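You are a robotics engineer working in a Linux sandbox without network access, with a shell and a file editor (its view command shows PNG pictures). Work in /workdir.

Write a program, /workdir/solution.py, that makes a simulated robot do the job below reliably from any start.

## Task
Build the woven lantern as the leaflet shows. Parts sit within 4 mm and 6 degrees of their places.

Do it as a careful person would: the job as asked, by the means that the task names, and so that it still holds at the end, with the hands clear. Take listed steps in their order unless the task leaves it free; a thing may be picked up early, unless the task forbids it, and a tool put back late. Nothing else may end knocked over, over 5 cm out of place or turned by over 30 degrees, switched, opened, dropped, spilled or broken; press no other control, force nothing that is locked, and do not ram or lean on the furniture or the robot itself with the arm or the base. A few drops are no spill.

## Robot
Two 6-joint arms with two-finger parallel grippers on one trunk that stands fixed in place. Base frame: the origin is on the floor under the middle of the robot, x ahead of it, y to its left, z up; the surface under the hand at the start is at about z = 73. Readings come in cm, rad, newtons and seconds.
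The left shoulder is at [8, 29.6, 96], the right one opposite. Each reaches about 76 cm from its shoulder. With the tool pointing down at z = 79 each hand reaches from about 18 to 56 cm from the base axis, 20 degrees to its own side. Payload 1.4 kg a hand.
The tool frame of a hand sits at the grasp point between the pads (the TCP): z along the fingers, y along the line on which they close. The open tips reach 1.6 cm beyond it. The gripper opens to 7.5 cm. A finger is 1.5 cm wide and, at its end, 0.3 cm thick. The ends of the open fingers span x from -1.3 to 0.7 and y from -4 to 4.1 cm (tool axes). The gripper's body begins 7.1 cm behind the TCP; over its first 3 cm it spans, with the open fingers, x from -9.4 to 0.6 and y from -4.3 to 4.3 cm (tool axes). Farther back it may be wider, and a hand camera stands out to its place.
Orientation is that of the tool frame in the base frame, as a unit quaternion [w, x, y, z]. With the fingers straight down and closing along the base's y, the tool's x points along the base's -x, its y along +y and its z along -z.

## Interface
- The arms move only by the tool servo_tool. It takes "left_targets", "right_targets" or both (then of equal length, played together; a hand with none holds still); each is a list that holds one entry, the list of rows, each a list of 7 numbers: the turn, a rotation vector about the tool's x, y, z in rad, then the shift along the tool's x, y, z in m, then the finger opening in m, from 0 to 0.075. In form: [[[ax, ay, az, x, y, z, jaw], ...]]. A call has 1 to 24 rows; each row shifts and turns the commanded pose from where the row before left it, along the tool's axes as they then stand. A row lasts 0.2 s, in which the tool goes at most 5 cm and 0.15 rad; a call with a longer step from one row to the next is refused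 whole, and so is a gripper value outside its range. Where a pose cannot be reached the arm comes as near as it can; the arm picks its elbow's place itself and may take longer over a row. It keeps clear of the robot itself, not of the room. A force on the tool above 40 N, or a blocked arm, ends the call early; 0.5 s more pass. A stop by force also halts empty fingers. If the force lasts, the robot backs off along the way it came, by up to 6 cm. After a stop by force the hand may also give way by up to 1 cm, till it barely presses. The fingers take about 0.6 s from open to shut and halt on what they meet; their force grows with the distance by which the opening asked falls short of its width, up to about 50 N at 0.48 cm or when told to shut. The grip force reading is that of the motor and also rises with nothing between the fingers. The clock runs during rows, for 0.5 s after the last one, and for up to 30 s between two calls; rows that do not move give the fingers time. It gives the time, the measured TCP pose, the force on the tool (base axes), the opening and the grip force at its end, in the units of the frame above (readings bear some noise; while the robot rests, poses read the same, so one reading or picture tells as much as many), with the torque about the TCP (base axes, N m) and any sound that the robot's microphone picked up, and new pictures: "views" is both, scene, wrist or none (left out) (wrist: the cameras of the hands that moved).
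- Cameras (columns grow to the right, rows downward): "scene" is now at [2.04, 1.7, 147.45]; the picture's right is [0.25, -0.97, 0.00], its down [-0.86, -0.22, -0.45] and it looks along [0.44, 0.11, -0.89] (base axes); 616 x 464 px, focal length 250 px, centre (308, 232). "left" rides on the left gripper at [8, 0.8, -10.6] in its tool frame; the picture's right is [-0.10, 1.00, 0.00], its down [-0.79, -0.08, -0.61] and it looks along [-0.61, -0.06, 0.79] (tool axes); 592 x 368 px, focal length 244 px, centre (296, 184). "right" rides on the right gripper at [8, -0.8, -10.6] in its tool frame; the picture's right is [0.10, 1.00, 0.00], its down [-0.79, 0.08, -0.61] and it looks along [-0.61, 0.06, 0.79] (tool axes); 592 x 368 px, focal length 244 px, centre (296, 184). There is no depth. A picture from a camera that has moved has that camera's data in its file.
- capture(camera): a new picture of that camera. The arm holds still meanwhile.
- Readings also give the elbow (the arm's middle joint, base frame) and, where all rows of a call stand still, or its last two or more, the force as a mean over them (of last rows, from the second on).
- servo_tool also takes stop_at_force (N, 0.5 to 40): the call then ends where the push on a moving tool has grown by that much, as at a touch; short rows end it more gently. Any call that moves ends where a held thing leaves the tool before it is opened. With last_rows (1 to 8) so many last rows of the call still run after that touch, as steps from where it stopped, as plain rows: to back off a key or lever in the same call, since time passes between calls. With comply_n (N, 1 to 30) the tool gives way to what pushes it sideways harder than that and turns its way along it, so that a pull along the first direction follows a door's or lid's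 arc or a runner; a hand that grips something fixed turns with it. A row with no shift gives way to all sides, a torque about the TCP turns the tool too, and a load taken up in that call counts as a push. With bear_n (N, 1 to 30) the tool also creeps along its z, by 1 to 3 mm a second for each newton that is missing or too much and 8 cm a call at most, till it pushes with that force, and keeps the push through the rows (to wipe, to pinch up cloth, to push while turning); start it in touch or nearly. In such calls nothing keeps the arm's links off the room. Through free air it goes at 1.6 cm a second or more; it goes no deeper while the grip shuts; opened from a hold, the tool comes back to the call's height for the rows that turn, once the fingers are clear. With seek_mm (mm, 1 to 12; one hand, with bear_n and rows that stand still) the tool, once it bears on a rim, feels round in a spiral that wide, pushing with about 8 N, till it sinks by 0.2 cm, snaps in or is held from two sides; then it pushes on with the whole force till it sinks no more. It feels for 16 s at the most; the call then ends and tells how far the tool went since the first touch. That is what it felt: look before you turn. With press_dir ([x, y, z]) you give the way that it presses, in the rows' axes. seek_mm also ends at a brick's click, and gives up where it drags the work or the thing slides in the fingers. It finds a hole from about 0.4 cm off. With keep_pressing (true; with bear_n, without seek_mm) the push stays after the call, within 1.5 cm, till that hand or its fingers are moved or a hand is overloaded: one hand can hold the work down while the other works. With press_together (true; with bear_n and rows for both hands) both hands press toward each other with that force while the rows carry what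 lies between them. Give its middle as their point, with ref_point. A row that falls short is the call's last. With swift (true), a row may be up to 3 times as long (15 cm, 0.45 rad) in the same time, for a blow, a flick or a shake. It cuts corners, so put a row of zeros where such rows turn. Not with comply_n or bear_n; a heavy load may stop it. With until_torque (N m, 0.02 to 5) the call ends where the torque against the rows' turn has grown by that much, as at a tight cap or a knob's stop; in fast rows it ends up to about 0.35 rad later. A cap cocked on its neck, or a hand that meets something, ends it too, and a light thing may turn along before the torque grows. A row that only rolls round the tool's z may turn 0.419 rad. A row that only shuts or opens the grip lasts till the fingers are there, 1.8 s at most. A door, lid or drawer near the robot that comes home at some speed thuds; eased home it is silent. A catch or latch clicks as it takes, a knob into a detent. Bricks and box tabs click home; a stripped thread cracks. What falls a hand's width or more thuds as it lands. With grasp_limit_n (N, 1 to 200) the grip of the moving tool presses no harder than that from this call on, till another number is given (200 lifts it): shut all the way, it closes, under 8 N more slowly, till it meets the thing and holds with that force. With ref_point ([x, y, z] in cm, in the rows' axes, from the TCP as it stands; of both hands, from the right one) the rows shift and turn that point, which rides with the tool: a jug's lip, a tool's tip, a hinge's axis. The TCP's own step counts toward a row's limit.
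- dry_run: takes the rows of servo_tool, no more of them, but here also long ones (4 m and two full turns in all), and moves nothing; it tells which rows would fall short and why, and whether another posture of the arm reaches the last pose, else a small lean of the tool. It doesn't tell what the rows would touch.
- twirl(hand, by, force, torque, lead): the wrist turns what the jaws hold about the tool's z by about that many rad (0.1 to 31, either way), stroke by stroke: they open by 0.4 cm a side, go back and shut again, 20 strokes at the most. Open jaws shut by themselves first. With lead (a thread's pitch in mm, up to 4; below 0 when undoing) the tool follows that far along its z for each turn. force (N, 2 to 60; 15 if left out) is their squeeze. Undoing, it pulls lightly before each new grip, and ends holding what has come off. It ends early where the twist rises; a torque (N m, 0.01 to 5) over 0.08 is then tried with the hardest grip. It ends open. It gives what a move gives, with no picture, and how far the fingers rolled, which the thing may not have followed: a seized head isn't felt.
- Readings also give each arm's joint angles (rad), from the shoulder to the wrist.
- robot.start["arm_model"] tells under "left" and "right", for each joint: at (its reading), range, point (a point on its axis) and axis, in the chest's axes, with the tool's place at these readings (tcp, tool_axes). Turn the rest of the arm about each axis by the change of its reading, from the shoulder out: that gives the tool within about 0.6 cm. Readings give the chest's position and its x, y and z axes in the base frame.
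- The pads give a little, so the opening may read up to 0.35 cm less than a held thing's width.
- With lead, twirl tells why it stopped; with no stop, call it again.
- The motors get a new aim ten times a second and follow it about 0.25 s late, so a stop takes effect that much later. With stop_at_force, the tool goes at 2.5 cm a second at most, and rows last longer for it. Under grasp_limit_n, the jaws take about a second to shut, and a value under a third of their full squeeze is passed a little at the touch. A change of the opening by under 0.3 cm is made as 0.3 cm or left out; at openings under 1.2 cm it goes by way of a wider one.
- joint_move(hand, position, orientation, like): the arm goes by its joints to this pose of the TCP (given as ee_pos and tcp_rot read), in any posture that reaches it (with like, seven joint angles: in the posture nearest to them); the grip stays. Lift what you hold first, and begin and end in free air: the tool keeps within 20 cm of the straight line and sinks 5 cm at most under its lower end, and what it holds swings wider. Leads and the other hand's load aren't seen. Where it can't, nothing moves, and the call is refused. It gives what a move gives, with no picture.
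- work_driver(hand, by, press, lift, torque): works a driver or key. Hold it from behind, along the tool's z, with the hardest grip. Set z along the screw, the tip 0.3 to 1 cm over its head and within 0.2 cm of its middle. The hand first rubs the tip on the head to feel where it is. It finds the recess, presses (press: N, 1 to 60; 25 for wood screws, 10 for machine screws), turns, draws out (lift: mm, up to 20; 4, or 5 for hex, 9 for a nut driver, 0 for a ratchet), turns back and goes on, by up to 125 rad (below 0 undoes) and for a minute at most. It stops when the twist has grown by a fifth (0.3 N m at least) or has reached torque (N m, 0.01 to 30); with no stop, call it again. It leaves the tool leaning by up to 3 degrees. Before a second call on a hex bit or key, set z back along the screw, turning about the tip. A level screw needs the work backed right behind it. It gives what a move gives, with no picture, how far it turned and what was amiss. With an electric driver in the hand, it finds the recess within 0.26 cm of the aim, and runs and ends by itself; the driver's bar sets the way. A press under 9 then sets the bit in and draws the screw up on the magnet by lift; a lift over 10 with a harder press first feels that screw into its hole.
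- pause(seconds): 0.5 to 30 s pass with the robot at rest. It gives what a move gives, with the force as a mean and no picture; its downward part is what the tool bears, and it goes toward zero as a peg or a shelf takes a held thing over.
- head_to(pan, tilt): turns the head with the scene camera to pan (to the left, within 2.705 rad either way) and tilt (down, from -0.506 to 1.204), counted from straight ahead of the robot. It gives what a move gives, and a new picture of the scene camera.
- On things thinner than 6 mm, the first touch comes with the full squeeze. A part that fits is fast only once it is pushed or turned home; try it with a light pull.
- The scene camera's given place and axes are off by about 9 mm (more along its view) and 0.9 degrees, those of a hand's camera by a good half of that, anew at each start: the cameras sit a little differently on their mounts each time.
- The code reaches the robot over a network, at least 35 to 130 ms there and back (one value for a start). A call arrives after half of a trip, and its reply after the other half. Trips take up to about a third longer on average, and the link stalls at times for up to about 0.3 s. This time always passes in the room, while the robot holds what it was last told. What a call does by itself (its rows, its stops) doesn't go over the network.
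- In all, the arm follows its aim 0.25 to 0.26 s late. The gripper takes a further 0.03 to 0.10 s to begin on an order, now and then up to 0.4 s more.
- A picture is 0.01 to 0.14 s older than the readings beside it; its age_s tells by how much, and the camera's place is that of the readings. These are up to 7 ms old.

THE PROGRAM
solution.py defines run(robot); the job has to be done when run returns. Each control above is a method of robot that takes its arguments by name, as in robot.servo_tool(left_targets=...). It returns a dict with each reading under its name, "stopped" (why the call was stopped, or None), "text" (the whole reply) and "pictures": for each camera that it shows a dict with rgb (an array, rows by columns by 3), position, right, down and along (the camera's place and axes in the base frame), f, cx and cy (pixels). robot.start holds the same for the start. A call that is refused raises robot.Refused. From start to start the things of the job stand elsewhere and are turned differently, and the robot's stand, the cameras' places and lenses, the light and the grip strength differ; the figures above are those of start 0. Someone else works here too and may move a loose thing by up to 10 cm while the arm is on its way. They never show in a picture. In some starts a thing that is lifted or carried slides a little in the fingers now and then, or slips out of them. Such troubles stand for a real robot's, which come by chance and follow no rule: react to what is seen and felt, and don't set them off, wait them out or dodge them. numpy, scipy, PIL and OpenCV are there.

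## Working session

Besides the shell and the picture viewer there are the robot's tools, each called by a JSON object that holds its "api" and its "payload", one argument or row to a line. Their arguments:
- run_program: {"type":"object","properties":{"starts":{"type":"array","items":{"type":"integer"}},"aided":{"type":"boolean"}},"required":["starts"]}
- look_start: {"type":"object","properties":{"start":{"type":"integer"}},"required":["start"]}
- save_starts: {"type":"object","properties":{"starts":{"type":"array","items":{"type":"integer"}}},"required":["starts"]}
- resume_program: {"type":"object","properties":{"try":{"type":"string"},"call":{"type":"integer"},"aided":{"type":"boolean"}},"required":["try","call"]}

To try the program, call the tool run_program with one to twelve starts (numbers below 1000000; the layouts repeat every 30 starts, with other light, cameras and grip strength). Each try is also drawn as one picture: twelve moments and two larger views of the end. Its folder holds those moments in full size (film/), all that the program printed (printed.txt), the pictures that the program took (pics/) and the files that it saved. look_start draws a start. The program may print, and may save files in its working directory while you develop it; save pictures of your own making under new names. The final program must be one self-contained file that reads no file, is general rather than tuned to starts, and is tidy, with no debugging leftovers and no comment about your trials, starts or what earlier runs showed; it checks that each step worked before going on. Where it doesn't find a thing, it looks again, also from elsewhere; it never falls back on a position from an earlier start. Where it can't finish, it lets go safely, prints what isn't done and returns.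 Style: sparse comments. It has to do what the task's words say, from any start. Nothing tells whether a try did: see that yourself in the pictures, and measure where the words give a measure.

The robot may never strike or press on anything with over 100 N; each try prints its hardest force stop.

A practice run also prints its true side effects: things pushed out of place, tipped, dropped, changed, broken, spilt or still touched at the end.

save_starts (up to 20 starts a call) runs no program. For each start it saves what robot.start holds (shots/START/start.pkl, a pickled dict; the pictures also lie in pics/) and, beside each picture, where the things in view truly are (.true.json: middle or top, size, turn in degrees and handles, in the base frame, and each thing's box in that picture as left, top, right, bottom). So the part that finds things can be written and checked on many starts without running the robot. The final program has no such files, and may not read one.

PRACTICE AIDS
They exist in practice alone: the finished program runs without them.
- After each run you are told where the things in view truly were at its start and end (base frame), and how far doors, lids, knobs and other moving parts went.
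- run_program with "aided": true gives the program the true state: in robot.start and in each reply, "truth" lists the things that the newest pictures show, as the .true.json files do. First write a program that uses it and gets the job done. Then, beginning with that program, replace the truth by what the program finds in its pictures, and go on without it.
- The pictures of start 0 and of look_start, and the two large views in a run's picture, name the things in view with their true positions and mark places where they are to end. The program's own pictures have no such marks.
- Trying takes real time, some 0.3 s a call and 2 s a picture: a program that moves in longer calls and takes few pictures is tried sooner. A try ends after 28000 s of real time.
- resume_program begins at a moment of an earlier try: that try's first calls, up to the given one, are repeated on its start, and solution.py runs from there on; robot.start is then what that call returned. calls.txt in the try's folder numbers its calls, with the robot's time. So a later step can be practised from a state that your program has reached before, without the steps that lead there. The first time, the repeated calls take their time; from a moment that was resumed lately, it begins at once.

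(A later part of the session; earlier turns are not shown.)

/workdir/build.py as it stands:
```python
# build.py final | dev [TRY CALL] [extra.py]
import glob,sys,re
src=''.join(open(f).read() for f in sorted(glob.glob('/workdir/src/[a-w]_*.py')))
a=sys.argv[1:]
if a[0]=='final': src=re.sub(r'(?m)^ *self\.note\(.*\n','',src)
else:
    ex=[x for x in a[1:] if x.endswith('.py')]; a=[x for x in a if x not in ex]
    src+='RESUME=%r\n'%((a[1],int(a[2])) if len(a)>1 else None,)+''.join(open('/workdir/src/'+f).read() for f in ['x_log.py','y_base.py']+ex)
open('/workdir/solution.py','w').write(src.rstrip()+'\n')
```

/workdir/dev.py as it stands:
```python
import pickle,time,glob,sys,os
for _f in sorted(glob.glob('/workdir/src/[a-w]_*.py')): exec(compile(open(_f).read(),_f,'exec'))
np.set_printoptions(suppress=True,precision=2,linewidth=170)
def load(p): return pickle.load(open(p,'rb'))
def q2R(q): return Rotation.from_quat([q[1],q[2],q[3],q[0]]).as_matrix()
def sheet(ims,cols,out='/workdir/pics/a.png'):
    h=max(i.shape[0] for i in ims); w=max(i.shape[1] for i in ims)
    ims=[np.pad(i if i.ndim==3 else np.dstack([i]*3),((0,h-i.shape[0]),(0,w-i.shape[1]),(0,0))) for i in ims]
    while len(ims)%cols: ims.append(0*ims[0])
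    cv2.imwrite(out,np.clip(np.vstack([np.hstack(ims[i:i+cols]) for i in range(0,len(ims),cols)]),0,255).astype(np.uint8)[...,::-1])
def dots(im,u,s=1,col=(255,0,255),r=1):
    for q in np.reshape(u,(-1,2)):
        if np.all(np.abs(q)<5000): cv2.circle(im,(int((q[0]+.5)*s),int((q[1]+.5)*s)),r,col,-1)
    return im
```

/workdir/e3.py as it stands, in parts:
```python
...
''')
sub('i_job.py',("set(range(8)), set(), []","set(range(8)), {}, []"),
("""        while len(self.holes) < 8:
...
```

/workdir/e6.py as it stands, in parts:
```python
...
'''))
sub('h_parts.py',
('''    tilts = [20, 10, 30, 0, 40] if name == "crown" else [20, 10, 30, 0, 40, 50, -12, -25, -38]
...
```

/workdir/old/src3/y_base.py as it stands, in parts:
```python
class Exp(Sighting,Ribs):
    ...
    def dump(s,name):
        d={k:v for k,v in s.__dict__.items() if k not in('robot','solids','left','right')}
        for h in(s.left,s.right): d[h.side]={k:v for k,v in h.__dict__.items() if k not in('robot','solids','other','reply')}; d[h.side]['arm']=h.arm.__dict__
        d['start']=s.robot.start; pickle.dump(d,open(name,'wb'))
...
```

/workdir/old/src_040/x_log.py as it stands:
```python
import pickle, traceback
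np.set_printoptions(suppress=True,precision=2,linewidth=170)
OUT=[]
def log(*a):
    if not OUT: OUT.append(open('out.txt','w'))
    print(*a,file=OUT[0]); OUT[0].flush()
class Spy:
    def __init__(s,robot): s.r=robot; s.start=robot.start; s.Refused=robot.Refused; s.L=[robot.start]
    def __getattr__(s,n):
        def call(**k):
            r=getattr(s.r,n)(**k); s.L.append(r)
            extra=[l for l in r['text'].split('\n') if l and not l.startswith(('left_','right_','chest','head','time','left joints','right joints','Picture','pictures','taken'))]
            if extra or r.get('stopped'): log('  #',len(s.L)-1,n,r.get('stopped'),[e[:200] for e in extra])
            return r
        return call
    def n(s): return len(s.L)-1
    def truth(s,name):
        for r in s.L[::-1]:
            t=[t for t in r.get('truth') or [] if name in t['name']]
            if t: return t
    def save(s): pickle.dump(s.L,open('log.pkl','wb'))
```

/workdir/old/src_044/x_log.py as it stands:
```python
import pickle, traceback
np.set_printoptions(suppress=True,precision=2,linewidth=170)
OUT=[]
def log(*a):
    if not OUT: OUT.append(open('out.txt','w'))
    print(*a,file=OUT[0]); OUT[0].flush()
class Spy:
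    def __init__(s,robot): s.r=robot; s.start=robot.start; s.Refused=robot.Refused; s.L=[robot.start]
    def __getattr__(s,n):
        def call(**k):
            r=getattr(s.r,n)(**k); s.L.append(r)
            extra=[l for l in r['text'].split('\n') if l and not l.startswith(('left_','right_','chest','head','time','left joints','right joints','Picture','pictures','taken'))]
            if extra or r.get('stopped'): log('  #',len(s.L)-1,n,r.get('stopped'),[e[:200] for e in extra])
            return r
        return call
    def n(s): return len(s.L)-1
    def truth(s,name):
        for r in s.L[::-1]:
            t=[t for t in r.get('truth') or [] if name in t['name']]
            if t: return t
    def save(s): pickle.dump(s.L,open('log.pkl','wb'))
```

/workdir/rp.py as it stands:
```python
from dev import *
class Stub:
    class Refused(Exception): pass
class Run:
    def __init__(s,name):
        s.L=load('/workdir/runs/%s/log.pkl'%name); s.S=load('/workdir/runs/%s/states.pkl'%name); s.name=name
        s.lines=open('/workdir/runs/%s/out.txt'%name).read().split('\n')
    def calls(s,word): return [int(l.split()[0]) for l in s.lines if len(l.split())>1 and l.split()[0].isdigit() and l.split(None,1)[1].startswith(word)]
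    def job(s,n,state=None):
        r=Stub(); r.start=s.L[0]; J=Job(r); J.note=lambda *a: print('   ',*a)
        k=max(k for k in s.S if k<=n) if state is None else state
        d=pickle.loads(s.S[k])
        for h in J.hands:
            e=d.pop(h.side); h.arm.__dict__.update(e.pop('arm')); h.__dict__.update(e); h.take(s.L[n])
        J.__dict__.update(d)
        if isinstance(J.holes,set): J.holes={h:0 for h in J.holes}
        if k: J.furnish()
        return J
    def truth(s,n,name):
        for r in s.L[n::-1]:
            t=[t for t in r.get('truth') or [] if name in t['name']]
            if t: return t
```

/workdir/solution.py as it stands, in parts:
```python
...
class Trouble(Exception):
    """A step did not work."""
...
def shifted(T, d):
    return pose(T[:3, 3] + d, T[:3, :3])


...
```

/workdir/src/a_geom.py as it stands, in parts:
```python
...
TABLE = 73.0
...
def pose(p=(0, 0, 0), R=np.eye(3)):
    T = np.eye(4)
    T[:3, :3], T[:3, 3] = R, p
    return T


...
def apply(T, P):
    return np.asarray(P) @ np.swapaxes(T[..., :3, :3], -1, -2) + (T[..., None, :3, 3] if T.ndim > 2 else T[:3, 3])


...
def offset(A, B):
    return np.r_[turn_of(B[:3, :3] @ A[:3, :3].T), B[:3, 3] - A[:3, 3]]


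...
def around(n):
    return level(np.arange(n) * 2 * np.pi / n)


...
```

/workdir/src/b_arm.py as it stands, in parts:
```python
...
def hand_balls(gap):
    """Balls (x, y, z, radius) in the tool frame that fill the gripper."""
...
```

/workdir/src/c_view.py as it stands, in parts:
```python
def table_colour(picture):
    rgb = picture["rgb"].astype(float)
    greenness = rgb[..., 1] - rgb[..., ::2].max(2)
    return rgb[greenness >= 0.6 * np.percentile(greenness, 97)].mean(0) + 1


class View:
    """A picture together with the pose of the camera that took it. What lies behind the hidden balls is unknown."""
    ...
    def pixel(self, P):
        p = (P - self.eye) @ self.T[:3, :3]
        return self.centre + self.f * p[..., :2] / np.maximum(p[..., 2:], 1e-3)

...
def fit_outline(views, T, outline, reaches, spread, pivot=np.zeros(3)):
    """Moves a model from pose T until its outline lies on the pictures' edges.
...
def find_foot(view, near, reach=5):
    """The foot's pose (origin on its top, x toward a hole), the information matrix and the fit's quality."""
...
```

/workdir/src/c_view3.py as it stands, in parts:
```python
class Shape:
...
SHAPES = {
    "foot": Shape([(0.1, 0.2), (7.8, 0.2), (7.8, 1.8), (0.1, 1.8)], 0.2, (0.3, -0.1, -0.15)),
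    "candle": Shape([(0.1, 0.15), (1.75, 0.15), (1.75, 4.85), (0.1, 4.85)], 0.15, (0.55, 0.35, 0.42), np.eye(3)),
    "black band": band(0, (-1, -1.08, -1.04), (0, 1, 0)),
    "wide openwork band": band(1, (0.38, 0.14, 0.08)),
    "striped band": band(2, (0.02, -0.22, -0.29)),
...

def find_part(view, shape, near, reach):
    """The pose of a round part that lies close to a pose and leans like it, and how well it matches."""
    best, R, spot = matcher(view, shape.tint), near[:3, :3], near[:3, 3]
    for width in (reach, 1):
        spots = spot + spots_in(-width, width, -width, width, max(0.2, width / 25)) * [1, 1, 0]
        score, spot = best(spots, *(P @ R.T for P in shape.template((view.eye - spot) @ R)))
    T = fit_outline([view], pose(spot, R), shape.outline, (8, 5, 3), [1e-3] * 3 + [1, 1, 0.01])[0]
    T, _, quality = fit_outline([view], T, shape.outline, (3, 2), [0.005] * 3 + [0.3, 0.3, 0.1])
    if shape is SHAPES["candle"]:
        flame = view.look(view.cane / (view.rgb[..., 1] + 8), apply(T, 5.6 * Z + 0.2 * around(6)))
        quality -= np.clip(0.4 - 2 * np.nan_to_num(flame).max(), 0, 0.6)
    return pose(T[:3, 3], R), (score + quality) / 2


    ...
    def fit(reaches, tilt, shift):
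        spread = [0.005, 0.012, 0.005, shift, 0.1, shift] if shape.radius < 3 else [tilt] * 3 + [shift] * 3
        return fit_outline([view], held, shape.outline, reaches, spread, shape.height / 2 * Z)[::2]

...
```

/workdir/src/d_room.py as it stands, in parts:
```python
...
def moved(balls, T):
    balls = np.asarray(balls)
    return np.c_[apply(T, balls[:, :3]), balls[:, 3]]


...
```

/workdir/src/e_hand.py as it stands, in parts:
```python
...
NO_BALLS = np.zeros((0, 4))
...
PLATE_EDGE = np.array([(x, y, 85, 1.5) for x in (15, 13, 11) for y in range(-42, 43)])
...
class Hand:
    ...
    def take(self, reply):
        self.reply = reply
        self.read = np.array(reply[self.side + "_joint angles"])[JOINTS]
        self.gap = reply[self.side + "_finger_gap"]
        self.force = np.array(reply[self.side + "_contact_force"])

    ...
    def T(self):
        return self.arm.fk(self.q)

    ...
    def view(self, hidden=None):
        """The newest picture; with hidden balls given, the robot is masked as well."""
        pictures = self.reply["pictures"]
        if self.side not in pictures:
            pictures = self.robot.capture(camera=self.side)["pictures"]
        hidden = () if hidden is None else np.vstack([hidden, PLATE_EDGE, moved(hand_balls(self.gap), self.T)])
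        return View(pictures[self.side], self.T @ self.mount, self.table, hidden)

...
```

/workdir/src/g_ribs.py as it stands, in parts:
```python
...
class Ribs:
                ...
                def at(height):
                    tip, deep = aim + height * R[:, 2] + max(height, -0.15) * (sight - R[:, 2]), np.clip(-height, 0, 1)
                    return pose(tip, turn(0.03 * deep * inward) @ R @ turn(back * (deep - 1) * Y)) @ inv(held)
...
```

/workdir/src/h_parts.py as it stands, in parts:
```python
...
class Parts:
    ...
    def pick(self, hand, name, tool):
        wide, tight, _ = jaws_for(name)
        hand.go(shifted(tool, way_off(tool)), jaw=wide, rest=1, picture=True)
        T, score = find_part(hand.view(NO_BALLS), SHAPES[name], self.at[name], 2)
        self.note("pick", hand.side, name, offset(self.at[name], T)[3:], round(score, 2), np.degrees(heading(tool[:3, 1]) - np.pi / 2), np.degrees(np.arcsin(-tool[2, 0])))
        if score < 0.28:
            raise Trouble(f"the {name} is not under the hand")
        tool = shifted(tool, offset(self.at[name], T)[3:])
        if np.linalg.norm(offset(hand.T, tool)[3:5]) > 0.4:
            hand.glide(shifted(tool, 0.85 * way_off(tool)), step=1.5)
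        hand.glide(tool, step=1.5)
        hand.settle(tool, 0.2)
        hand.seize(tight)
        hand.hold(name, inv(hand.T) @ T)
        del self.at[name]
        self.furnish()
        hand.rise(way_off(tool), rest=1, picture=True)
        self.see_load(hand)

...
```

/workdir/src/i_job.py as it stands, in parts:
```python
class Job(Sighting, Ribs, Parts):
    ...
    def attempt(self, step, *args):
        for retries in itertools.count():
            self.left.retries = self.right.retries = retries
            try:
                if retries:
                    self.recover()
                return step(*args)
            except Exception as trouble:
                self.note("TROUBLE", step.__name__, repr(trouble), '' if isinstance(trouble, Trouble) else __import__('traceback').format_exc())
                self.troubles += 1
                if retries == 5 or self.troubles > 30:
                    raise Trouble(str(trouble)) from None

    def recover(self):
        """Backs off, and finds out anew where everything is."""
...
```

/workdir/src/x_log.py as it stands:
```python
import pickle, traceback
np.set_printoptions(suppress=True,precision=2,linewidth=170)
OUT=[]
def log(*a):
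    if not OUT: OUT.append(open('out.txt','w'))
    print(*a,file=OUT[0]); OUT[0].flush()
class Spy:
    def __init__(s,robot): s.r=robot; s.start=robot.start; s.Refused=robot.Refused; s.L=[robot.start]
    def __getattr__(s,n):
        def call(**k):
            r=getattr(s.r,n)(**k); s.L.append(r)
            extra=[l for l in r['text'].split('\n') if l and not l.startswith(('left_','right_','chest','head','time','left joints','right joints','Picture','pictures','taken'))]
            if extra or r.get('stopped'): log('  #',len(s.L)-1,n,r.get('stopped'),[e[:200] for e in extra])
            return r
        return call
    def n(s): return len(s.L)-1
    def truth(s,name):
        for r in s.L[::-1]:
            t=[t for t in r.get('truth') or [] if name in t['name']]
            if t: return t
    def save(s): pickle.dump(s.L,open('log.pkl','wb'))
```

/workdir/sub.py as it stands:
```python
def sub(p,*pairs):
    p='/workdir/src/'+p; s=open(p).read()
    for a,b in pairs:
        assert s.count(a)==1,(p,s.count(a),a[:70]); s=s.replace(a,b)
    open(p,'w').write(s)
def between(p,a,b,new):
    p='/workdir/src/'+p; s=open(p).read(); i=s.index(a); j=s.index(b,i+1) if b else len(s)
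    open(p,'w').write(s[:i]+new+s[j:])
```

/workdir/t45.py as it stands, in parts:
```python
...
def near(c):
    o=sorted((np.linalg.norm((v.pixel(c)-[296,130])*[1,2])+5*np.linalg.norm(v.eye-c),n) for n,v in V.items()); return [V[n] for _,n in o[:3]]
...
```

```bash
cd /workdir; cat > t90.py <<'EOF'
from rp import *
ims=[]
for name,n in (('043_start144',314),('043_start144',329),('048_start259',291),('048_start257',308),('047_start242',318),('043_start138',341)):
    R=Run(name); J=R.job(n); h=J.left
    tr=np.array(R.truth(n,'black lantern band')[0]['centre']); tr0=np.array(R.truth(n-1,'black lantern band')[0]['centre'])
    ft=np.array(R.truth(n,'foot')[0]['centre']); d=J.foot[:3,3]-ft; d[2]=0
    h.take(R.L[n-1]); T0,s0=find_part(h.view(NO_BALLS),SHAPES['black band'],J.at['black band'],4)
    h.take(R.L[n]); v=h.view(NO_BALLS); T,s=find_part(v,SHAPES['black band'],T0,2)
    print(name,'truth',tr,tr-tr0,'locate err',T0[:3,3]-tr-d+1.5*Z,round(s0,2),'pick err',T[:3,3]-tr-d+1.5*Z,round(s,2))
    im=np.ascontiguousarray(R.L[n]['pictures']['left']['rgb']).copy()
    sh=SHAPES['black band']
    for P,c in((T0,(0,255,0)),(T,(255,0,255))):
        for z,r in((0,sh.profile[0][0]),(sh.height,sh.profile[-1][0])):
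            dots(im,v.pixel(apply(P,z*Z+r*around(40))),1,c)
    ims.append(im)
sheet(ims,3,'/workdir/s1.png')
EOF
python3 t90.py; sed -n 1,90p src/c_view3.py
```

```text
043_start144 truth [31.5 60.9 74.5] [0. 0. 0.] locate err [-0.94 -0.1   0.03] 0.87 pick err [-2.   -1.    0.14] 0.38
043_start144 truth [32.8 52.7 74.5] [0. 0. 0.] locate err [ 4.12 10.42 -0.1 ] 0.08 pick err [ 5.37  8.58 -0.14] 0.25
048_start259 truth [32.2 61.6 74.5] [0. 0. 0.] locate err [-0.04  0.65  0.13] 0.87 pick err [-1.24 -0.    0.11] 0.33
048_start257 truth [26.6 53.8 74.5] [0. 0. 0.] locate err [-0.1   0.75  0.07] 0.82 pick err [-0.78  0.64  0.31] 0.39
047_start242 truth [30.4 57.5 74.5] [0. 0. 0.] locate err [-0.39  0.2   0.09] 0.75 pick err [-0.7   0.26  0.12] 0.51
043_start138 truth [33.5 58.1 74.5] [0. 0. 0.] locate err [-0.18 -0.12 -0.4 ] 0.76 pick err [-1.6  -1.48 -0.4 ] 0.35
class Shape:
    """A round part: all that lies within `skin` of its profile, a chain of (radius, height) points.

    Its tint is its colour against the table's, on a log scale; the mix of colours rises at its edge.
    """

    def __init__(self, profile, skin, tint, mix=(-1, 1, 0)):
        self.profile, self.skin, self.tint, self.mix = np.array(profile, float), skin, tint, np.float32(mix)
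        self.radius, self.height = self.profile.max(0) + skin

    def hoops(self, step):
        return np.vstack([line(a, b, step)[:-1] for a, b in zip(self.profile, self.profile[1:])] + [self.profile[-1]])

    def distance(self, P):
        flat = np.stack([np.linalg.norm(P[..., :2], axis=-1), P[..., 2]], -1)
        return np.min([rod(a, b, self.skin)(flat) for a, b in zip(self.profile, self.profile[1:])], 0)

    def solid(self, T):
        return lambda P: self.distance(apply(inv(T), P))

    def balls(self, T):
        P = np.vstack([z * Z + r * around(int(5 * r) + 1) for r, z in self.hoops(2.5)])
        return np.c_[apply(T, P), np.full(len(P), self.skin + 0.1)]

    def edges(self, eye, n=64, step=3.0):
        """Points of the silhouette, tangents, and directions that lead off the part."""
        r, z = self.hoops(min(step, self.radius / 2)).T[..., None, None]
        centres = (r * around(n) + z * Z).reshape(-1, 3)
        along, ray = np.cross(Z, centres), unit(centres - eye)
        off = unit(np.cross(along, ray) + 1e-9)
        P, along, ray, off = (np.r_[a, b] for a, b in ((centres, centres), (along, along), (ray, ray), (off, -off)))
        P = P + self.skin * off
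        depths = line(-2 * self.radius - 2, 2 * self.radius + 2, 0.3)[:, None, None]
        seen = self.distance(P + depths * ray).min(0) > -0.015
        seen &= self.distance(P + 0.25 * off + depths * ray).min(0) > 0.15
        return P[seen], unit(along[seen] + 1e-9), off[seen]

    def outline(self, view, eye):
        yield (view.rgb @ self.mix, 10, *self.edges(eye))

    def template(self, eye):
        """Points that lie just inside the silhouette, and points just outside it."""
        P, _, off = self.edges(eye, 32)
        return P - (0.7 if self.profile[-1, 0] < 1 else 0.3) * off, P + 0.7 * off


def band(k, *looks):
    return Shape([(6.93 - 0.513 * k, 0.26), (6.52 - 0.513 * k, 2.64)], 0.255, *looks)


SHAPES = {
    "foot": Shape([(0.1, 0.2), (7.8, 0.2), (7.8, 1.8), (0.1, 1.8)], 0.2, (0.3, -0.1, -0.15)),
    "candle": Shape([(0.1, 0.15), (1.75, 0.15), (1.75, 4.85), (0.1, 4.85)], 0.15, (0.55, 0.35, 0.42), np.eye(3)),
    "black band": band(0, (-1, -1.08, -1.04), (0, 1, 0)),
    "wide openwork band": band(1, (0.38, 0.14, 0.08)),
    "striped band": band(2, (0.02, -0.22, -0.29)),
    "narrow openwork band": band(3, (0.35, 0.1, 0.04)),
    "red band": band(4, (0.06, -0.68, -0.67)),
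    "crown": Shape([(4.38, 0.27), (4.1, 1.8), (3.4, 2.35), (0.1, 2.43)], 0.27, (-0.8, -0.95, -0.88), (0, 1, 0)),
}
STACK = list(SHAPES)[2:]


def spots_in(x0, x1, y0, y1, step):
    return np.mgrid[x0:x1:step, y0:y1:step, TABLE:TABLE + 1].reshape(3, -1).T


def matcher(view, tint):
    """A function that picks the spot where a thing of this tint best fills some points and leaves others bare."""
    def unlike(colour):
        amiss = colour - tint
        return 0.6 * np.maximum(np.abs(amiss.mean(-1)) - 0.12, 0) + 3 * np.maximum(amiss.std(-1) - 0.04, 0)

    in_the_way = view.thing * np.clip(1.5 - 6 * unlike(view.tint), 0.5, 1.5)
    image = np.dstack([np.isfinite(view.thing), view.thing, in_the_way, view.tint])
    image = np.pad(np.nan_to_num(image).astype(np.float32), ((1, 1), (1, 1), (0, 0)))

    def mean(P):
        u = np.clip(view.pixel(P) + 1.5, 0, np.array(image.shape[1::-1]) - 1).astype(int)
        means = image[u[..., 1], u[..., 0]].mean(1)
        return means[:, 1:] / np.maximum(means[:, :1], 0.01), np.minimum(means[:, 0] / 0.6, 1)

    def best(spots, inside, outside):
        (filled, known), (bare, also_known) = mean(spots[:, None] + inside), mean(spots[:, None] + outside)
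        score = (filled[:, 0] - bare[:, 1] - unlike(filled[:, 2:])) * known * also_known
        return score.max(), spots[score.argmax()]

    return best
```

View /workdir/s1.png

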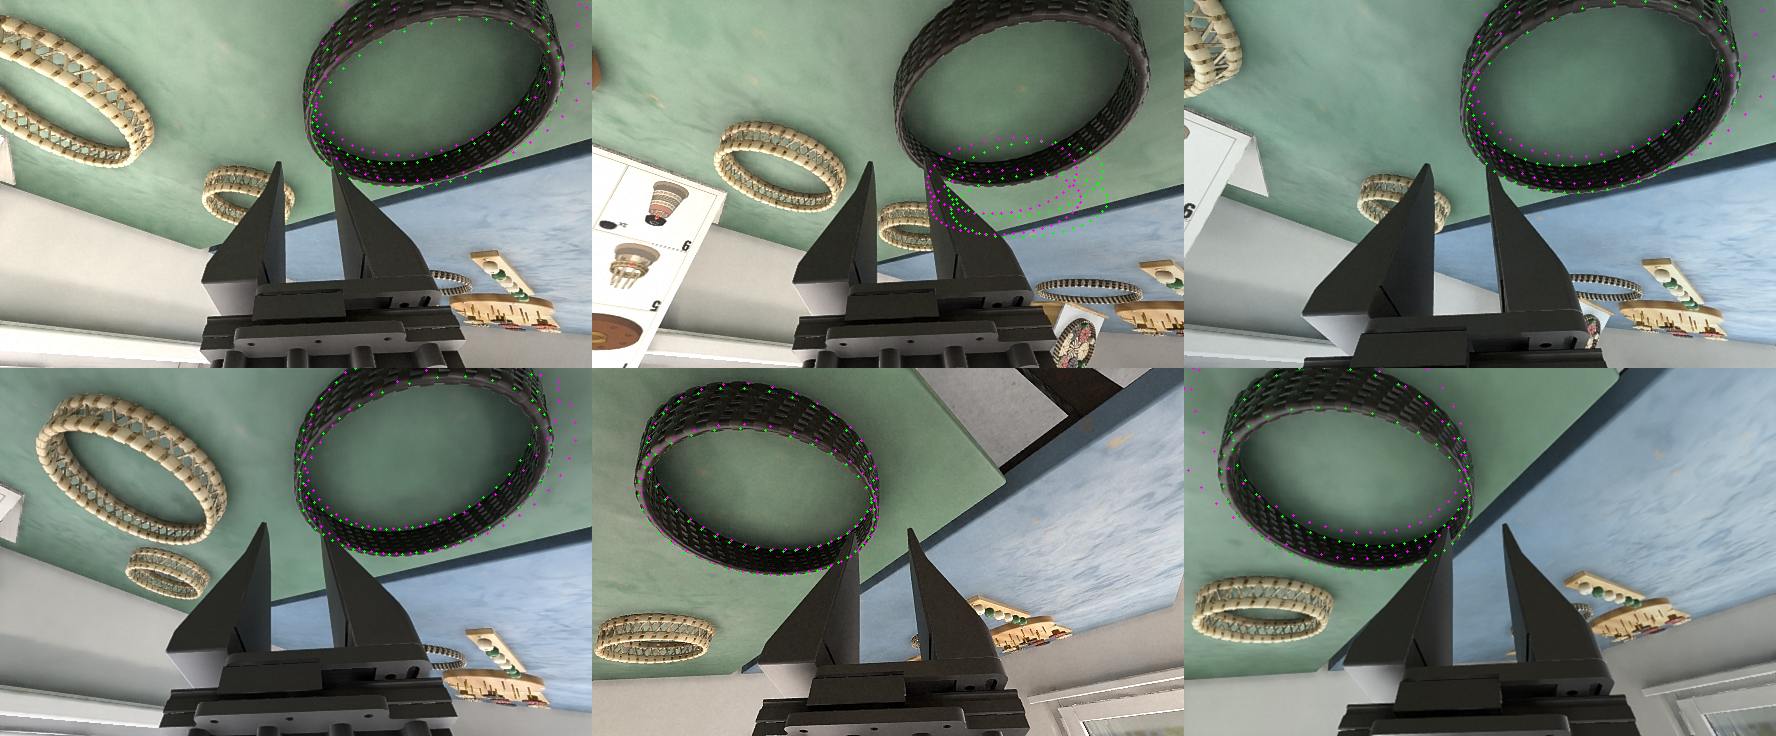

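```bash
cd /workdir; sed -n 1,135p src/c_view.py; cat > t91.py <<'EOF'
from rp import *
ims=[]
for name,n in (('043_start144',314),('048_start259',291),('043_start138',341)):
    R=Run(name); J=R.job(n); h=J.left
    h.take(R.L[n]); v=h.view(NO_BALLS)
    t=np.nan_to_num(v.thing,nan=0.5)*255
    ims.append(t)
sheet(ims,3,'/workdir/s1.png')
EOF
python3 t91.py
```

```text
def table_colour(picture):
    rgb = picture["rgb"].astype(float)
    greenness = rgb[..., 1] - rgb[..., ::2].max(2)
    return rgb[greenness >= 0.6 * np.percentile(greenness, 97)].mean(0) + 1


class View:
    """A picture together with the pose of the camera that took it. What lies behind the hidden balls is unknown."""

    def __init__(self, picture, T=None, table=None, hidden=()):
        self.rgb = picture["rgb"].astype(np.float32)
        self.f, self.centre = picture["f"], np.array([picture["cx"], picture["cy"]]) - 0.5
        axes = np.stack([picture["right"], picture["down"], picture["along"]], 1)
        self.T = pose(picture["position"], turn(turn_of(axes))) if T is None else T
        table = table_colour(picture) if table is None else table
        mask = np.zeros(self.rgb.shape[:2], np.uint8)
        for ball in hidden:
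            depth = (ball[:3] - self.eye) @ self.T[:3, 2]
            if depth > 2 * ball[3]:
                middle = self.pixel(ball[:3]).round().astype(int).tolist()
                cv2.circle(mask, middle, int(self.f * ball[3] / depth) + 4, 1, -1)
        self.rgb[mask > 0] = np.nan
        self.red = self.rgb[..., 0]
        self.green = self.rgb[..., 1] - self.red
        self.cane = self.rgb[..., 1] - 1.08 * table[1] / table[2] * self.rgb[..., 2]
        self.tint = np.log((self.rgb + 5) / (table + 5))
        warm, dark = (self.tint[..., 0] - self.tint[..., 1] - 0.04) / 0.1, (-self.tint[..., 1] - 0.4) / 0.25
        self.thing = np.clip(np.maximum(warm, dark), 0, 1)

    @property
    def eye(self):
        return self.T[:3, 3]

    def pixel(self, P):
        p = (P - self.eye) @ self.T[:3, :3]
        return self.centre + self.f * p[..., :2] / np.maximum(p[..., 2:], 1e-3)

    def look(self, image, P):
        return sample(image, self.pixel(P))


def sample(image, u):
    if image.ndim == 3:
        return np.stack([sample(image[..., k], u) for k in range(image.shape[2])], -1)
    return ndimage.map_coordinates(image, [u[..., 1], u[..., 0]], order=1, cval=np.nan)


def find_edges(image, u, normal, reach):
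    """How far along each normal the image rises most steeply, and by how much; in colour, any change counts."""
    steps = np.arange(-reach - 1, reach + 1.01, 0.25)
    profile = sample(image, u[:, None] + steps[:, None] * normal[:, None])
    rise = np.nan_to_num(profile[:, 6:] - profile[:, :-6])
    rise = rise if image.ndim == 2 else np.linalg.norm(rise, axis=-1)
    best, near = rise.argmax(1), np.arange(-6, 7)
    height = rise.max(1)
    window = np.take_along_axis(rise, np.clip(best[:, None] + near, 0, rise.shape[1] - 1), 1)
    weight = np.maximum(window - height[:, None] / 2, 0)
    return steps[best + 3] + 0.25 * (weight @ near) / (weight.sum(1) + 1e-9), height


def fit_outline(views, T, outline, reaches, spread, pivot=np.zeros(3)):
    """Moves a model from pose T until its outline lies on the pictures' edges.

    outline(view, eye) yields (image, least rise, points, tangents, directions of the rise) in the
    model's frame; spread is how far it may turn about its pivot and shift. Returns the pose, its information
    matrix and the share of outline points that found their edge.
    """
    T = T @ pose(pivot)
    first, prior = T, np.diag(1 / np.square(spread))

    def edges(view, reach):
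        for image, least, P, along, rising in outline(view, apply(inv(T), view.eye) + pivot):
            P = P - pivot
            u = view.pixel(apply(T, P))
            normal = unit(view.pixel(apply(T, P + 0.01 * along)) - u + 1e-12)[:, ::-1] * [1, -1]
            normal *= np.sign(np.sum(normal * (view.pixel(apply(T, P + 0.01 * rising)) - u), 1))[:, None]
            shift, rise = find_edges(image, u, normal, reach)
            yield np.c_[P, u + shift[:, None] * normal, normal, rise > least][np.isfinite(sample(view.red, u))]

    def misses(view, found):
        P, edge, normal, _ = np.split(found[found[:, 7] > 0], [3, 5, 7], 1)
        world = apply(T, P)
        u, depth = view.pixel(world), (world - view.eye) @ view.T[:3, 2]
        slope = np.c_[view.f * normal, -np.sum(normal * (u - view.centre), 1)] / depth[:, None] @ view.T[:3, :3].T
        return np.c_[np.cross(world - T[:3, 3], slope), slope, np.sum((edge - u) * normal, 1)]

    for reach in reaches:
        found = [np.vstack([np.zeros((0, 8)), *edges(view, reach)]) for view in views]
        for _ in range(4):
            rows = np.vstack(list(map(misses, views, found)))
            J, miss = rows[:, :6], rows[:, 6]
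            weight = 4 / (1 + (miss / (0.25 * reach)) ** 2)
            information = J.T @ (J * weight[:, None])
            T = nudged(T, np.linalg.solve(information + prior, J.T @ (weight * miss) - prior @ offset(first, T)))
    return T @ pose(-pivot), information, np.sum(np.abs(miss) < max(1, reach / 2)) / max(sum(map(len, found)), 20)


def rim(centre, radius, n):
    """Points, tangents and outward directions of a level circle."""
    out = around(n)
    return centre + radius * out, np.cross(Z, out), out


def fit_fingers(view, gap):
    """The tool's pose, and its information matrix, from the outline of the open fingers.

    The view's pose is that of the camera in the tool frame, as it is read.
    """
    image, curves = np.log(view.rgb.max(2) + 10), []
    for s in (-1, 1):
        z = np.linspace(1, -4.2, 24)
        curves.append((np.c_[FINGER_FRONT + 0 * z, s * (gap / 2 + np.interp(z, FINGER_Z, FINGER_THICK)), z], s * Y))
        z = np.linspace(1, -2.8, 16)
        x = np.interp(z, [-3, -2, -1, 0, 0.5, 1], [-3.72, -3.09, -2.45, -1.8, -1.36, -0.89])
        curves.append((np.c_[x, s * gap / 2 + 0 * z, z], -s * Y))
        curves.append((np.array([[FINGER_FRONT, s * (gap / 2 + y), 1.22] for y in (0.1, 0.15, 0.2)]), X + Z))
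    P = np.vstack([c for c, _ in curves])
    along = np.vstack([np.gradient(c, axis=0) for c, _ in curves])
    out = np.vstack([unit(d) + 0 * c for c, d in curves])
    grid = np.mgrid[-1.2:1.21:0.15, -1.2:1.21:0.15, -1.8:1.81:0.3].reshape(3, -1).T @ view.T[:3, :3].T
    soft, tried = cv2.GaussianBlur(image, (0, 0), 1.5), P + grid[:, None]
    contrast = view.look(soft, tried + 0.17 * out) - view.look(soft, tried - 0.17 * out)
    guess = grid[np.nansum(np.clip(contrast, -0.6, 0.6), 1).argmax()]
    outline = lambda *_: [(image, 0.2, P, along, out)]
    return fit_outline([view], pose(guess), outline, (6, 4, 3, 2, 2), [0.007] * 3 + [0.6] * 3)


def foot_rim(view, eye):
    P, along, out = rim(np.zeros(3), FOOT_R, 96)
    P[out @ eye > FOOT_R, 2] = TABLE - FOOT_TOP
    yield view.green, 15, P, along, out


def foot_outline(view, eye):
    yield from foot_rim(view, eye)
```

View /workdir/s1.png

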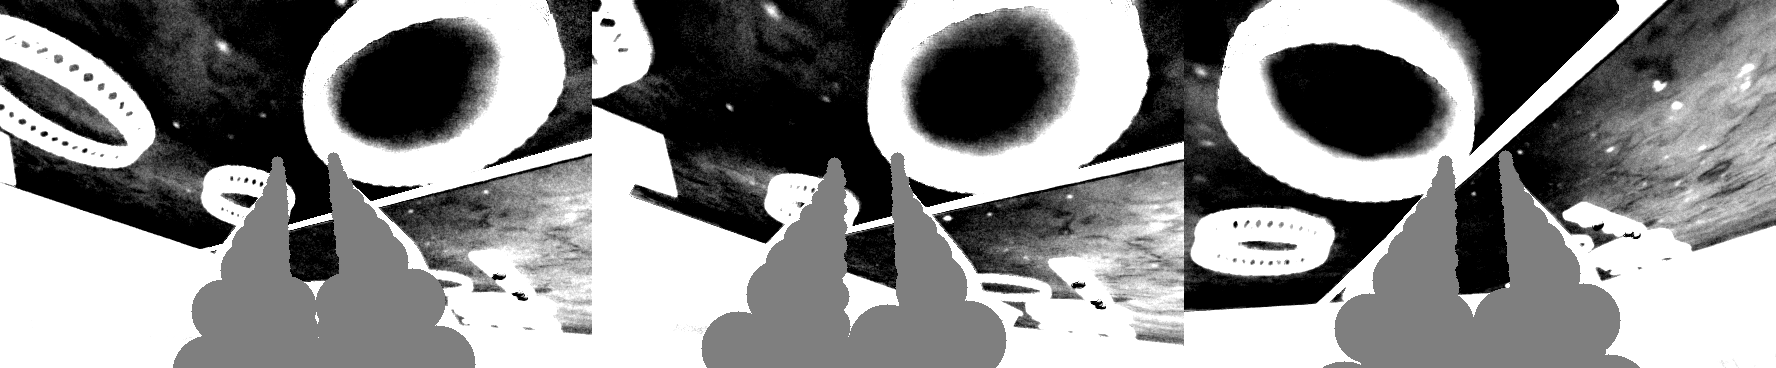

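```bash
cd /workdir; nproc; cat > t92.py <<'EOF'
from rp import *
import re, multiprocessing as mp
KEY={'candle':'candle','crown':'crown','black band':'black lantern band','wide openwork band':'wide open','striped band':'striped l','narrow openwork band':'narrow open','red band':'red lantern'}
def one(name):
    R=Run(name); out=[]; last=None
    for l in R.lines:
        m=re.match(r'(\d+) (pick|locate) (\w+) (.*?) \[(.*?)\] (\S+)',l)
        if not m: continue
        n=int(m[1])
        if m[2]=='locate': last=n; continue
        part=m[4]; J=R.job(n,state=min([k for k in R.S if k>n] or [max(R.S)])); h=getattr(J,m[3])
        if not h.calibrated: continue
        t0,t1=R.truth(last,KEY[part])[0],R.truth(n,KEY[part])[0]
        if t0['tilt']>3: continue
        h.take(R.L[last]); v0=h.view(NO_BALLS); T0,s0=find_part(v0,SHAPES[part],pose([*t0['centre'][:2],TABLE]),4)
        h.take(R.L[n]); v=h.view(NO_BALLS)
        out.append((name,n,part,R.L[n]['pictures'][m[3]],v.T,h.table,np.vstack([PLATE_EDGE,moved(hand_balls(h.gap),h.T)]),T0,s0,np.array(t1['centre'])-t0['centre']))
    return out
if __name__=='__main__':
    names=[os.path.basename(p) for p in sorted(glob.glob('runs/04[1-8]_*')) if os.path.exists(p+'/log.pkl')]
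    with mp.Pool(2) as p: res=sum(p.map(one,names,1),[])
    pickle.dump(res,open('picks.pkl','wb')); print(len(res))
EOF
time python3 t92.py
```

```text
2multiprocessing.pool.RemoteTraceback: 
"""
Traceback (most recent call last):
  File "/workdir/t92.py", line 15, in one
    h.take(R.L[last]); v0=h.view(NO_BALLS); T0,s0=find_part(v0,SHAPES[part],pose([*t0['centre'][:2],TABLE]),4)
                          ~~~~~~^^^^^^^^^^
  File "/workdir/src/e_hand.py", line 218, in view
    pictures = self.robot.capture(camera=self.side)["pictures"]
               ^^^^^^^^^^^^^^^^^^
AttributeError: 'Stub' object has no attribute 'capture'
"""

The above exception was the direct cause of the following exception:

Traceback (most recent call last):
  File "/workdir/t92.py", line 21, in <module>
    with mp.Pool(2) as p: res=sum(p.map(one,names,1),[])
                                  ~~~~~^^^^^^^^^^^^^
AttributeError: 'Stub' object has no attribute 'capture'

real	0m39.739s
user	1m12.032s
sys	0m3.563s
```

```bash
cd /workdir; sed -i "s/if m\[2\]=='locate': last=n; continue/if m[2]=='locate': last=n; by=m[3]; continue/; s/if not h.calibrated: continue/if not h.calibrated or by!=m[3]: continue/" t92.py; time python3 t92.py; cat > t93.py <<'EOF'
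from dev import *
import multiprocessing as mp
D=load('picks.pkl')
def fit_part(view,shape,T):
    T = fit_outline([view], T, shape.outline, (8, 5, 3), [1e-3] * 3 + [1, 1, 0.01])[0]
    T, _, quality = fit_outline([view], T, shape.outline, (3, 2), [0.005] * 3 + [0.3, 0.3, 0.1])
    return T,quality
def one(i):
    name,n,part,pic,T,table,hid,T0,s0,mv=D[i]
    v=View(pic,T,table,hid); sh=SHAPES[part]
    A,sa=find_part(v,sh,T0,2); qa=fit_part(v,sh,A)[1]; B,qb=fit_part(v,sh,T0)
    return name,n,part,s0,np.linalg.norm(mv),offset(T0,A)[3:],sa,qa,offset(T0,B)[3:],qb
if __name__=='__main__':
    with mp.Pool(2) as p: res=p.map(one,range(len(D)))
    for r in res:
        if r[4]>0.3 or np.linalg.norm(r[5]-r[8])>0.25 or r[6]<0.5 or r[9]<0.45: print(r[0],r[1],r[2][:8],'loc %.2f moved %.1f'%r[3:5],'A',r[5],'%.2f q%.2f'%r[6:8],'B',r[8],'%.2f'%r[9])
EOF
time python3 t93.py
```

```text
263
041_start130 397 red band loc 0.81 moved 7.1 A [-2.02 -1.42  0.01] -0.04 q0.06 B [ 0.27 -0.47  0.  ] 0.03
042_start140 12 candle loc 0.98 moved 8.8 A [2.6 2.6 0. ] -0.40 q0.00 B [0. 0. 0.] 0.00
043_start131 325 striped  loc 0.81 moved 6.1 A [ 1.65  2.33 -0.01] 0.05 q0.01 B [-2.56  1.95  0.  ] 0.01
043_start135 467 crown loc 0.89 moved 0.0 A [ 0.16 -0.16 -0.1 ] 0.73 q0.75 B [0.17 0.21 0.05] 0.76
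043_start138 341 black ba loc 0.75 moved 0.0 A [-1.43 -1.36 -0.01] 0.35 q0.18 B [-0.08  0.06 -0.03] 0.77
043_start138 407 narrow o loc 0.90 moved 8.0 A [-1.07 -2.04 -0.05] -0.01 q0.03 B [-1.12 -0.   -0.02] 0.02
043_start144 314 black ba loc 0.87 moved 0.0 A [-1.06 -0.9   0.12] 0.38 q0.56 B [ 0.07 -0.36 -0.04] 0.72
043_start144 329 black ba loc 0.82 moved 0.0 A [-1.07 -0.53 -0.02] 0.37 q0.61 B [ 0.19 -0.46 -0.02] 0.81
044_start133 447 striped  loc 0.66 moved 0.0 A [-0.29 -0.05  0.13] 0.48 q0.43 B [-0.29 -0.05  0.13] 0.47
048_start249 425 striped  loc 0.67 moved 0.0 A [-0.01  0.15 -0.06] 0.65 q0.43 B [-0.01  0.15 -0.06] 0.44
048_start256 319 wide ope loc 0.87 moved 7.4 A [ 2.11 -2.08  0.01] -0.02 q0.03 B [0.24 0.13 0.  ] 0.01
048_start257 308 black ba loc 0.82 moved 0.0 A [-0.68 -0.11  0.24] 0.39 q0.61 B [0.15 0.05 0.02] 0.71
048_start257 364 striped  loc 0.63 moved 6.6 A [-5.94 -2.37 -0.01] 0.29 q0.56 B [-0.84  1.62 -0.  ] 0.00
048_start257 378 striped  loc 0.65 moved 0.0 A [-0.07  0.17  0.14] 0.48 q0.48 B [-0.07  0.17  0.14] 0.47
048_start259 291 black ba loc 0.87 moved 0.0 A [-1.2  -0.65 -0.02] 0.33 q0.56 B [ 0.17 -0.07 -0.05] 0.70
real	0m34.544s
user	1m3.179s
sys	0m2.640s

real	0m31.570s
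user	0m59.646s
sys	0m1.520s
```

```bash
cd /workdir
cat > q.py <<'EOF'
from sub import sub
sub('c_view3.py',
('''def find_part(view, shape, near, reach):
    """The pose of a round part that lies close to a pose and leans like it, and how well it matches."""
''','''def fit_part(view, shape, near):
    """The pose of a round part that lies close to a pose and leans like it, and how well its outline matches."""
    T = fit_outline([view], near, shape.outline, (8, 5, 3), [1e-3] * 3 + [1, 1, 0.01])[0]
    T, _, quality = fit_outline([view], T, shape.outline, (3, 2), [0.005] * 3 + [0.3, 0.3, 0.1])
    return pose(T[:3, 3], near[:3, :3]), quality


def find_part(view, shape, near, reach):
    """The same for a part that may lie up to this far off; its colour has to match as well."""
'''),
('''    T = fit_outline([view], pose(spot, R), shape.outline, (8, 5, 3), [1e-3] * 3 + [1, 1, 0.01])[0]
    T, _, quality = fit_outline([view], T, shape.outline, (3, 2), [0.005] * 3 + [0.3, 0.3, 0.1])
''','''    T, quality = fit_part(view, shape, pose(spot, R))
'''),
('''    return pose(T[:3, 3], R), (score + quality) / 2
''','''    return T, (score + quality) / 2
'''))
sub('h_parts.py',
('''        T, score = find_part(hand.view(NO_BALLS), SHAPES[name], self.at[name], 2)
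''','''        view, shape, near = hand.view(NO_BALLS), SHAPES[name], self.at[name]
        T, score = max(fit_part(view, shape, near), find_part(view, shape, near, 2), key=lambda fit: fit[1])
        shift = offset(near, T)[3:]
'''),
('''        if score < 0.28:
''','''        if score < 0.28 or np.linalg.norm(shift) > 2:
'''),
('''        tool = shifted(tool, offset(self.at[name], T)[3:])
''','''        tool = shifted(tool, shift)
'''))
sub('i_job.py',
('''                    raise Trouble(str(trouble)) from None
''','''                    raise Trouble(str(trouble)) from None
                print(f"Trying again: {trouble}.")
'''))
EOF
python3 q.py; diff -r old/src_044 src; sed -n 15,48p runs/046_start211/calls.txt | tr '\n' ';'; printf 'def run(robot):\n    for t in robot.start.get("truth", []):\n        if "foot" in t["name"] or "candle" in t["name"]:\n            print(t["name"], t["centre"], t["tilt"])\n' > solution.py
```

```text
diff -r old/src_044/c_view3.py src/c_view3.py
90a91,97
> def fit_part(view, shape, near):
>     """The pose of a round part that lies close to a pose and leans like it, and how well its outline matches."""
>     T = fit_outline([view], near, shape.outline, (8, 5, 3), [1e-3] * 3 + [1, 1, 0.01])[0]
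>     T, _, quality = fit_outline([view], T, shape.outline, (3, 2), [0.005] * 3 + [0.3, 0.3, 0.1])
>     return pose(T[:3, 3], near[:3, :3]), quality
> 
> 
92c99
<     """The pose of a round part that lies close to a pose and leans like it, and how well it matches."""
---
>     """The same for a part that may lie up to this far off; its colour has to match as well."""
97,98c104
<     T = fit_outline([view], pose(spot, R), shape.outline, (8, 5, 3), [1e-3] * 3 + [1, 1, 0.01])[0]
<     T, _, quality = fit_outline([view], T, shape.outline, (3, 2), [0.005] * 3 + [0.3, 0.3, 0.1])
---
>     T, quality = fit_part(view, shape, pose(spot, R))
102c108
<     return pose(T[:3, 3], R), (score + quality) / 2
---
>     return T, (score + quality) / 2
diff -r old/src_044/h_parts.py src/h_parts.py
122c122,124
<         T, score = find_part(hand.view(NO_BALLS), SHAPES[name], self.at[name], 2)
---
>         view, shape, near = hand.view(NO_BALLS), SHAPES[name], self.at[name]
>         T, score = max(fit_part(view, shape, near), find_part(view, shape, near, 2), key=lambda fit: fit[1])
>         shift = offset(near, T)[3:]
124c126
<         if score < 0.28:
---
>         if score < 0.28 or np.linalg.norm(shift) > 2:
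126c128
<         tool = shifted(tool, offset(self.at[name], T)[3:])
---
>         tool = shifted(tool, shift)
diff -r old/src_044/i_job.py src/i_job.py
31a32
>                 print(f"Trying again: {trouble}.")
15 65.7 s servo_tool;16 67.3 s servo_tool;17 69.0 s servo_tool;18 75.4 s servo_tool;19 80.9 s servo_tool;20 82.0 s servo_tool;21 83.1 s servo_tool;22 84.0 s servo_tool;23 84.9 s servo_tool;24 85.8 s servo_tool;25 86.6 s servo_tool;26 87.5 s servo_tool;27 88.3 s servo_tool;28 90.0 s servo_tool;29 91.3 s servo_tool;30 92.2 s servo_tool;31 93.1 s servo_tool;32 93.9 s servo_tool;33 94.8 s servo_tool;34 95.7 s servo_tool;35 96.5 s servo_tool;36 97.4 s servo_tool;37 98.3 s servo_tool;38 99.1 s servo_tool;39 100.0 s servo_tool;40 101.0 s servo_tool;41 103.3 s servo_tool;42 105.0 s servo_tool;43 111.0 s servo_tool;44 114.3 s servo_tool;45 115.7 s servo_tool;46 116.5 s servo_tool;47 117.4 s servo_tool;48 118.8 s servo_tool;
```

{"api": "resume_program", "payload": {
  "try": "046_start211",
  "call": 29,
  "aided": true
}}

```text
start 211: the program ran to its end; ended at 91 s after 0 calls; force stops 0; side effects: lantern candle is still touched; picture: runs/049_start211/film.png
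truly, at the start (base frame, cm): drilled lantern foot middle [32.6, 18.0, 74.5], turned 102.0 degrees; battery candle middle [60.2, -5.9, 76.3], turned -19.0 degrees; cane rib middle [45.5, -1.7, 82.5], turned 90.0 degrees; cane rib middle [45.5, -5.9, 82.5], turned 90.0 degrees; cane rib middle [45.5, -10.1, 82.5], turned 90.0 degrees; cane rib middle [45.5, -14.3, 82.5], turned 90.0 degrees; cane rib middle [50.5, -1.7, 82.5], turned 90.0 degrees; cane rib middle [50.5, -5.9, 82.5], turned 90.0 degrees; cane rib middle [50.5, -10.1, 82.5], turned 90.0 degrees; cane rib middle [50.5, -14.3, 82.5], turned 90.0 degrees; black lantern band middle [30.9, 56.0, 74.5], turned 62.0 degrees; wide openwork band middle [46.7, 36.7, 74.5], turned -89.0 degrees; striped lantern band middle [32.7, -8.8, 74.5], turned -103.0 degrees; narrow openwork band middle [49.7, 57.6, 74.5], turned -85.0 degrees; red lantern band middle [31.2, 36.7, 74.5], turned -165.0 degrees; black lantern crown middle [53.0, -25.8, 74.3], turned 101.0 degrees
truly, at the end (base frame, cm): drilled lantern foot middle [32.7, 18.0, 74.5], turned 102.0 degrees; battery candle middle [32.8, 18.0, 80.7], turned 12.0 degrees; cane rib middle [45.5, -1.7, 82.5], turned 90.0 degrees; cane rib middle [45.5, -5.9, 82.5], turned 90.0 degrees; cane rib middle [45.5, -10.1, 82.5], turned 90.0 degrees; cane rib middle [45.5, -14.3, 82.5], turned 90.0 degrees; cane rib middle [50.5, -1.7, 82.5], turned 90.0 degrees; cane rib middle [50.5, -5.9, 82.5], turned 90.0 degrees; cane rib middle [50.5, -10.1, 82.5], turned 90.0 degrees; cane rib middle [50.5, -14.3, 82.5], turned 90.0 degrees; black lantern band middle [30.9, 56.0, 74.5], turned 62.0 degrees; wide openwork band middle [46.7, 36.7, 74.5], turned -89.0 degrees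; striped lantern band middle [32.7, -8.8, 74.5], turned -103.0 degrees; narrow openwork band middle [49.7, 57.6, 74.5], turned -85.0 degrees; red lantern band middle [31.2, 36.7, 74.5], turned -165.0 degrees; black lantern crown middle [53.0, -25.8, 74.3], turned 101.0 degrees
drilled lantern foot [32.7, 18.0, 74.5] 0
battery candle [32.8, 18.0, 80.7] 1
```

```bash
cd /workdir; python3 build.py final; cat > t94.py <<'EOF'
from dev import *
import json
P='runs/046_start211/pics/'
def pic(n):
    d=json.load(open(P+n+'_left.json')); d['rgb']=cv2.imread(P+n+'_left.png')[...,::-1]; return d
tab=table_colour(pic('000'))
for n in '086 117 146 194 238 278 322 367'.split():
    v=View(pic(n),None,tab); T,_,q=find_foot(v,pose([33,18,75]),4)
    print(n,T[:3,3],round(q,2))
EOF
python3 t94.py
```

```text
086 [32.08 18.2  74.45] 0.84
117 [32.07 18.26 74.47] 0.77
146 [32.08 18.29 74.47] 0.76
194 [32.1  18.28 74.45] 0.72
238 [32.13 18.24 74.44] 0.67
278 [32.06 18.2  74.45] 0.63
322 [32.05 18.18 74.44] 0.52
367 [32.23 18.22 74.43] 0.5
```

```bash
cd /workdir; printf 'def run(robot):\n    for t in robot.start.get("truth", []):\n        if "foot" in t["name"] or "candle" in t["name"]:\n            print(t["name"], t["centre"], t["tilt"])\n' > solution.py; python3 - <<'EOF'
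import cv2,numpy as np
a=[cv2.resize(cv2.imread(f'/workdir/runs/046_start211/pics/{n}_left.png')[0:200,150:450],None,fx=2,fy=2) for n in ('030','039','056')]
cv2.imwrite('/workdir/s1.png',np.hstack(a))
EOF
```

```text
(no output)
```

{"api": "resume_program", "payload": {
  "try": "046_start211",
  "call": 44,
  "aided": true
}}

```text
start 211: the program ran to its end; ended at 114 s after 0 calls; force stops 0; side effects: none; picture: runs/050_start211/film.png
truly, at the start (base frame, cm): drilled lantern foot middle [32.6, 18.0, 74.5], turned 102.0 degrees; battery candle middle [60.2, -5.9, 76.3], turned -19.0 degrees; cane rib middle [45.5, -1.7, 82.5], turned 90.0 degrees; cane rib middle [45.5, -5.9, 82.5], turned 90.0 degrees; cane rib middle [45.5, -10.1, 82.5], turned 90.0 degrees; cane rib middle [45.5, -14.3, 82.5], turned 90.0 degrees; cane rib middle [50.5, -1.7, 82.5], turned 90.0 degrees; cane rib middle [50.5, -5.9, 82.5], turned 90.0 degrees; cane rib middle [50.5, -10.1, 82.5], turned 90.0 degrees; cane rib middle [50.5, -14.3, 82.5], turned 90.0 degrees; black lantern band middle [30.9, 56.0, 74.5], turned 62.0 degrees; wide openwork band middle [46.7, 36.7, 74.5], turned -89.0 degrees; striped lantern band middle [32.7, -8.8, 74.5], turned -103.0 degrees; narrow openwork band middle [49.7, 57.6, 74.5], turned -85.0 degrees; red lantern band middle [31.2, 36.7, 74.5], turned -165.0 degrees; black lantern crown middle [53.0, -25.8, 74.3], turned 101.0 degrees
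truly, at the end (base frame, cm): drilled lantern foot middle [32.9, 17.9, 74.5], turned 102.0 degrees; battery candle middle [33.0, 17.8, 78.5], turned 12.0 degrees; cane rib middle [45.5, -1.7, 82.5], turned 90.0 degrees; cane rib middle [45.5, -5.9, 82.5], turned 90.0 degrees; cane rib middle [45.5, -10.1, 82.5], turned 90.0 degrees; cane rib middle [45.5, -14.3, 82.5], turned 90.0 degrees; cane rib middle [50.5, -1.7, 82.5], turned 90.0 degrees; cane rib middle [50.5, -5.9, 82.5], turned 90.0 degrees; cane rib middle [50.5, -10.1, 82.5], turned 90.0 degrees; cane rib middle [50.5, -14.3, 82.5], turned 90.0 degrees; black lantern band middle [30.9, 56.0, 74.5], turned 62.0 degrees; striped lantern band middle [32.7, -8.8, 74.5], turned -103.0 degrees; narrow openwork band middle [49.7, 57.6, 74.5], turned -85.0 degrees; black lantern crown middle [53.0, -25.8, 74.3], turned 101.0 degrees; cream inner hoop middle [31.8, -59.5, 73.7], turned -90.0 degrees; leaflet middle [75.1, 25.4, 86.3], turned -87.0 degrees
drilled lantern foot [32.9, 17.9, 74.5] 0
```

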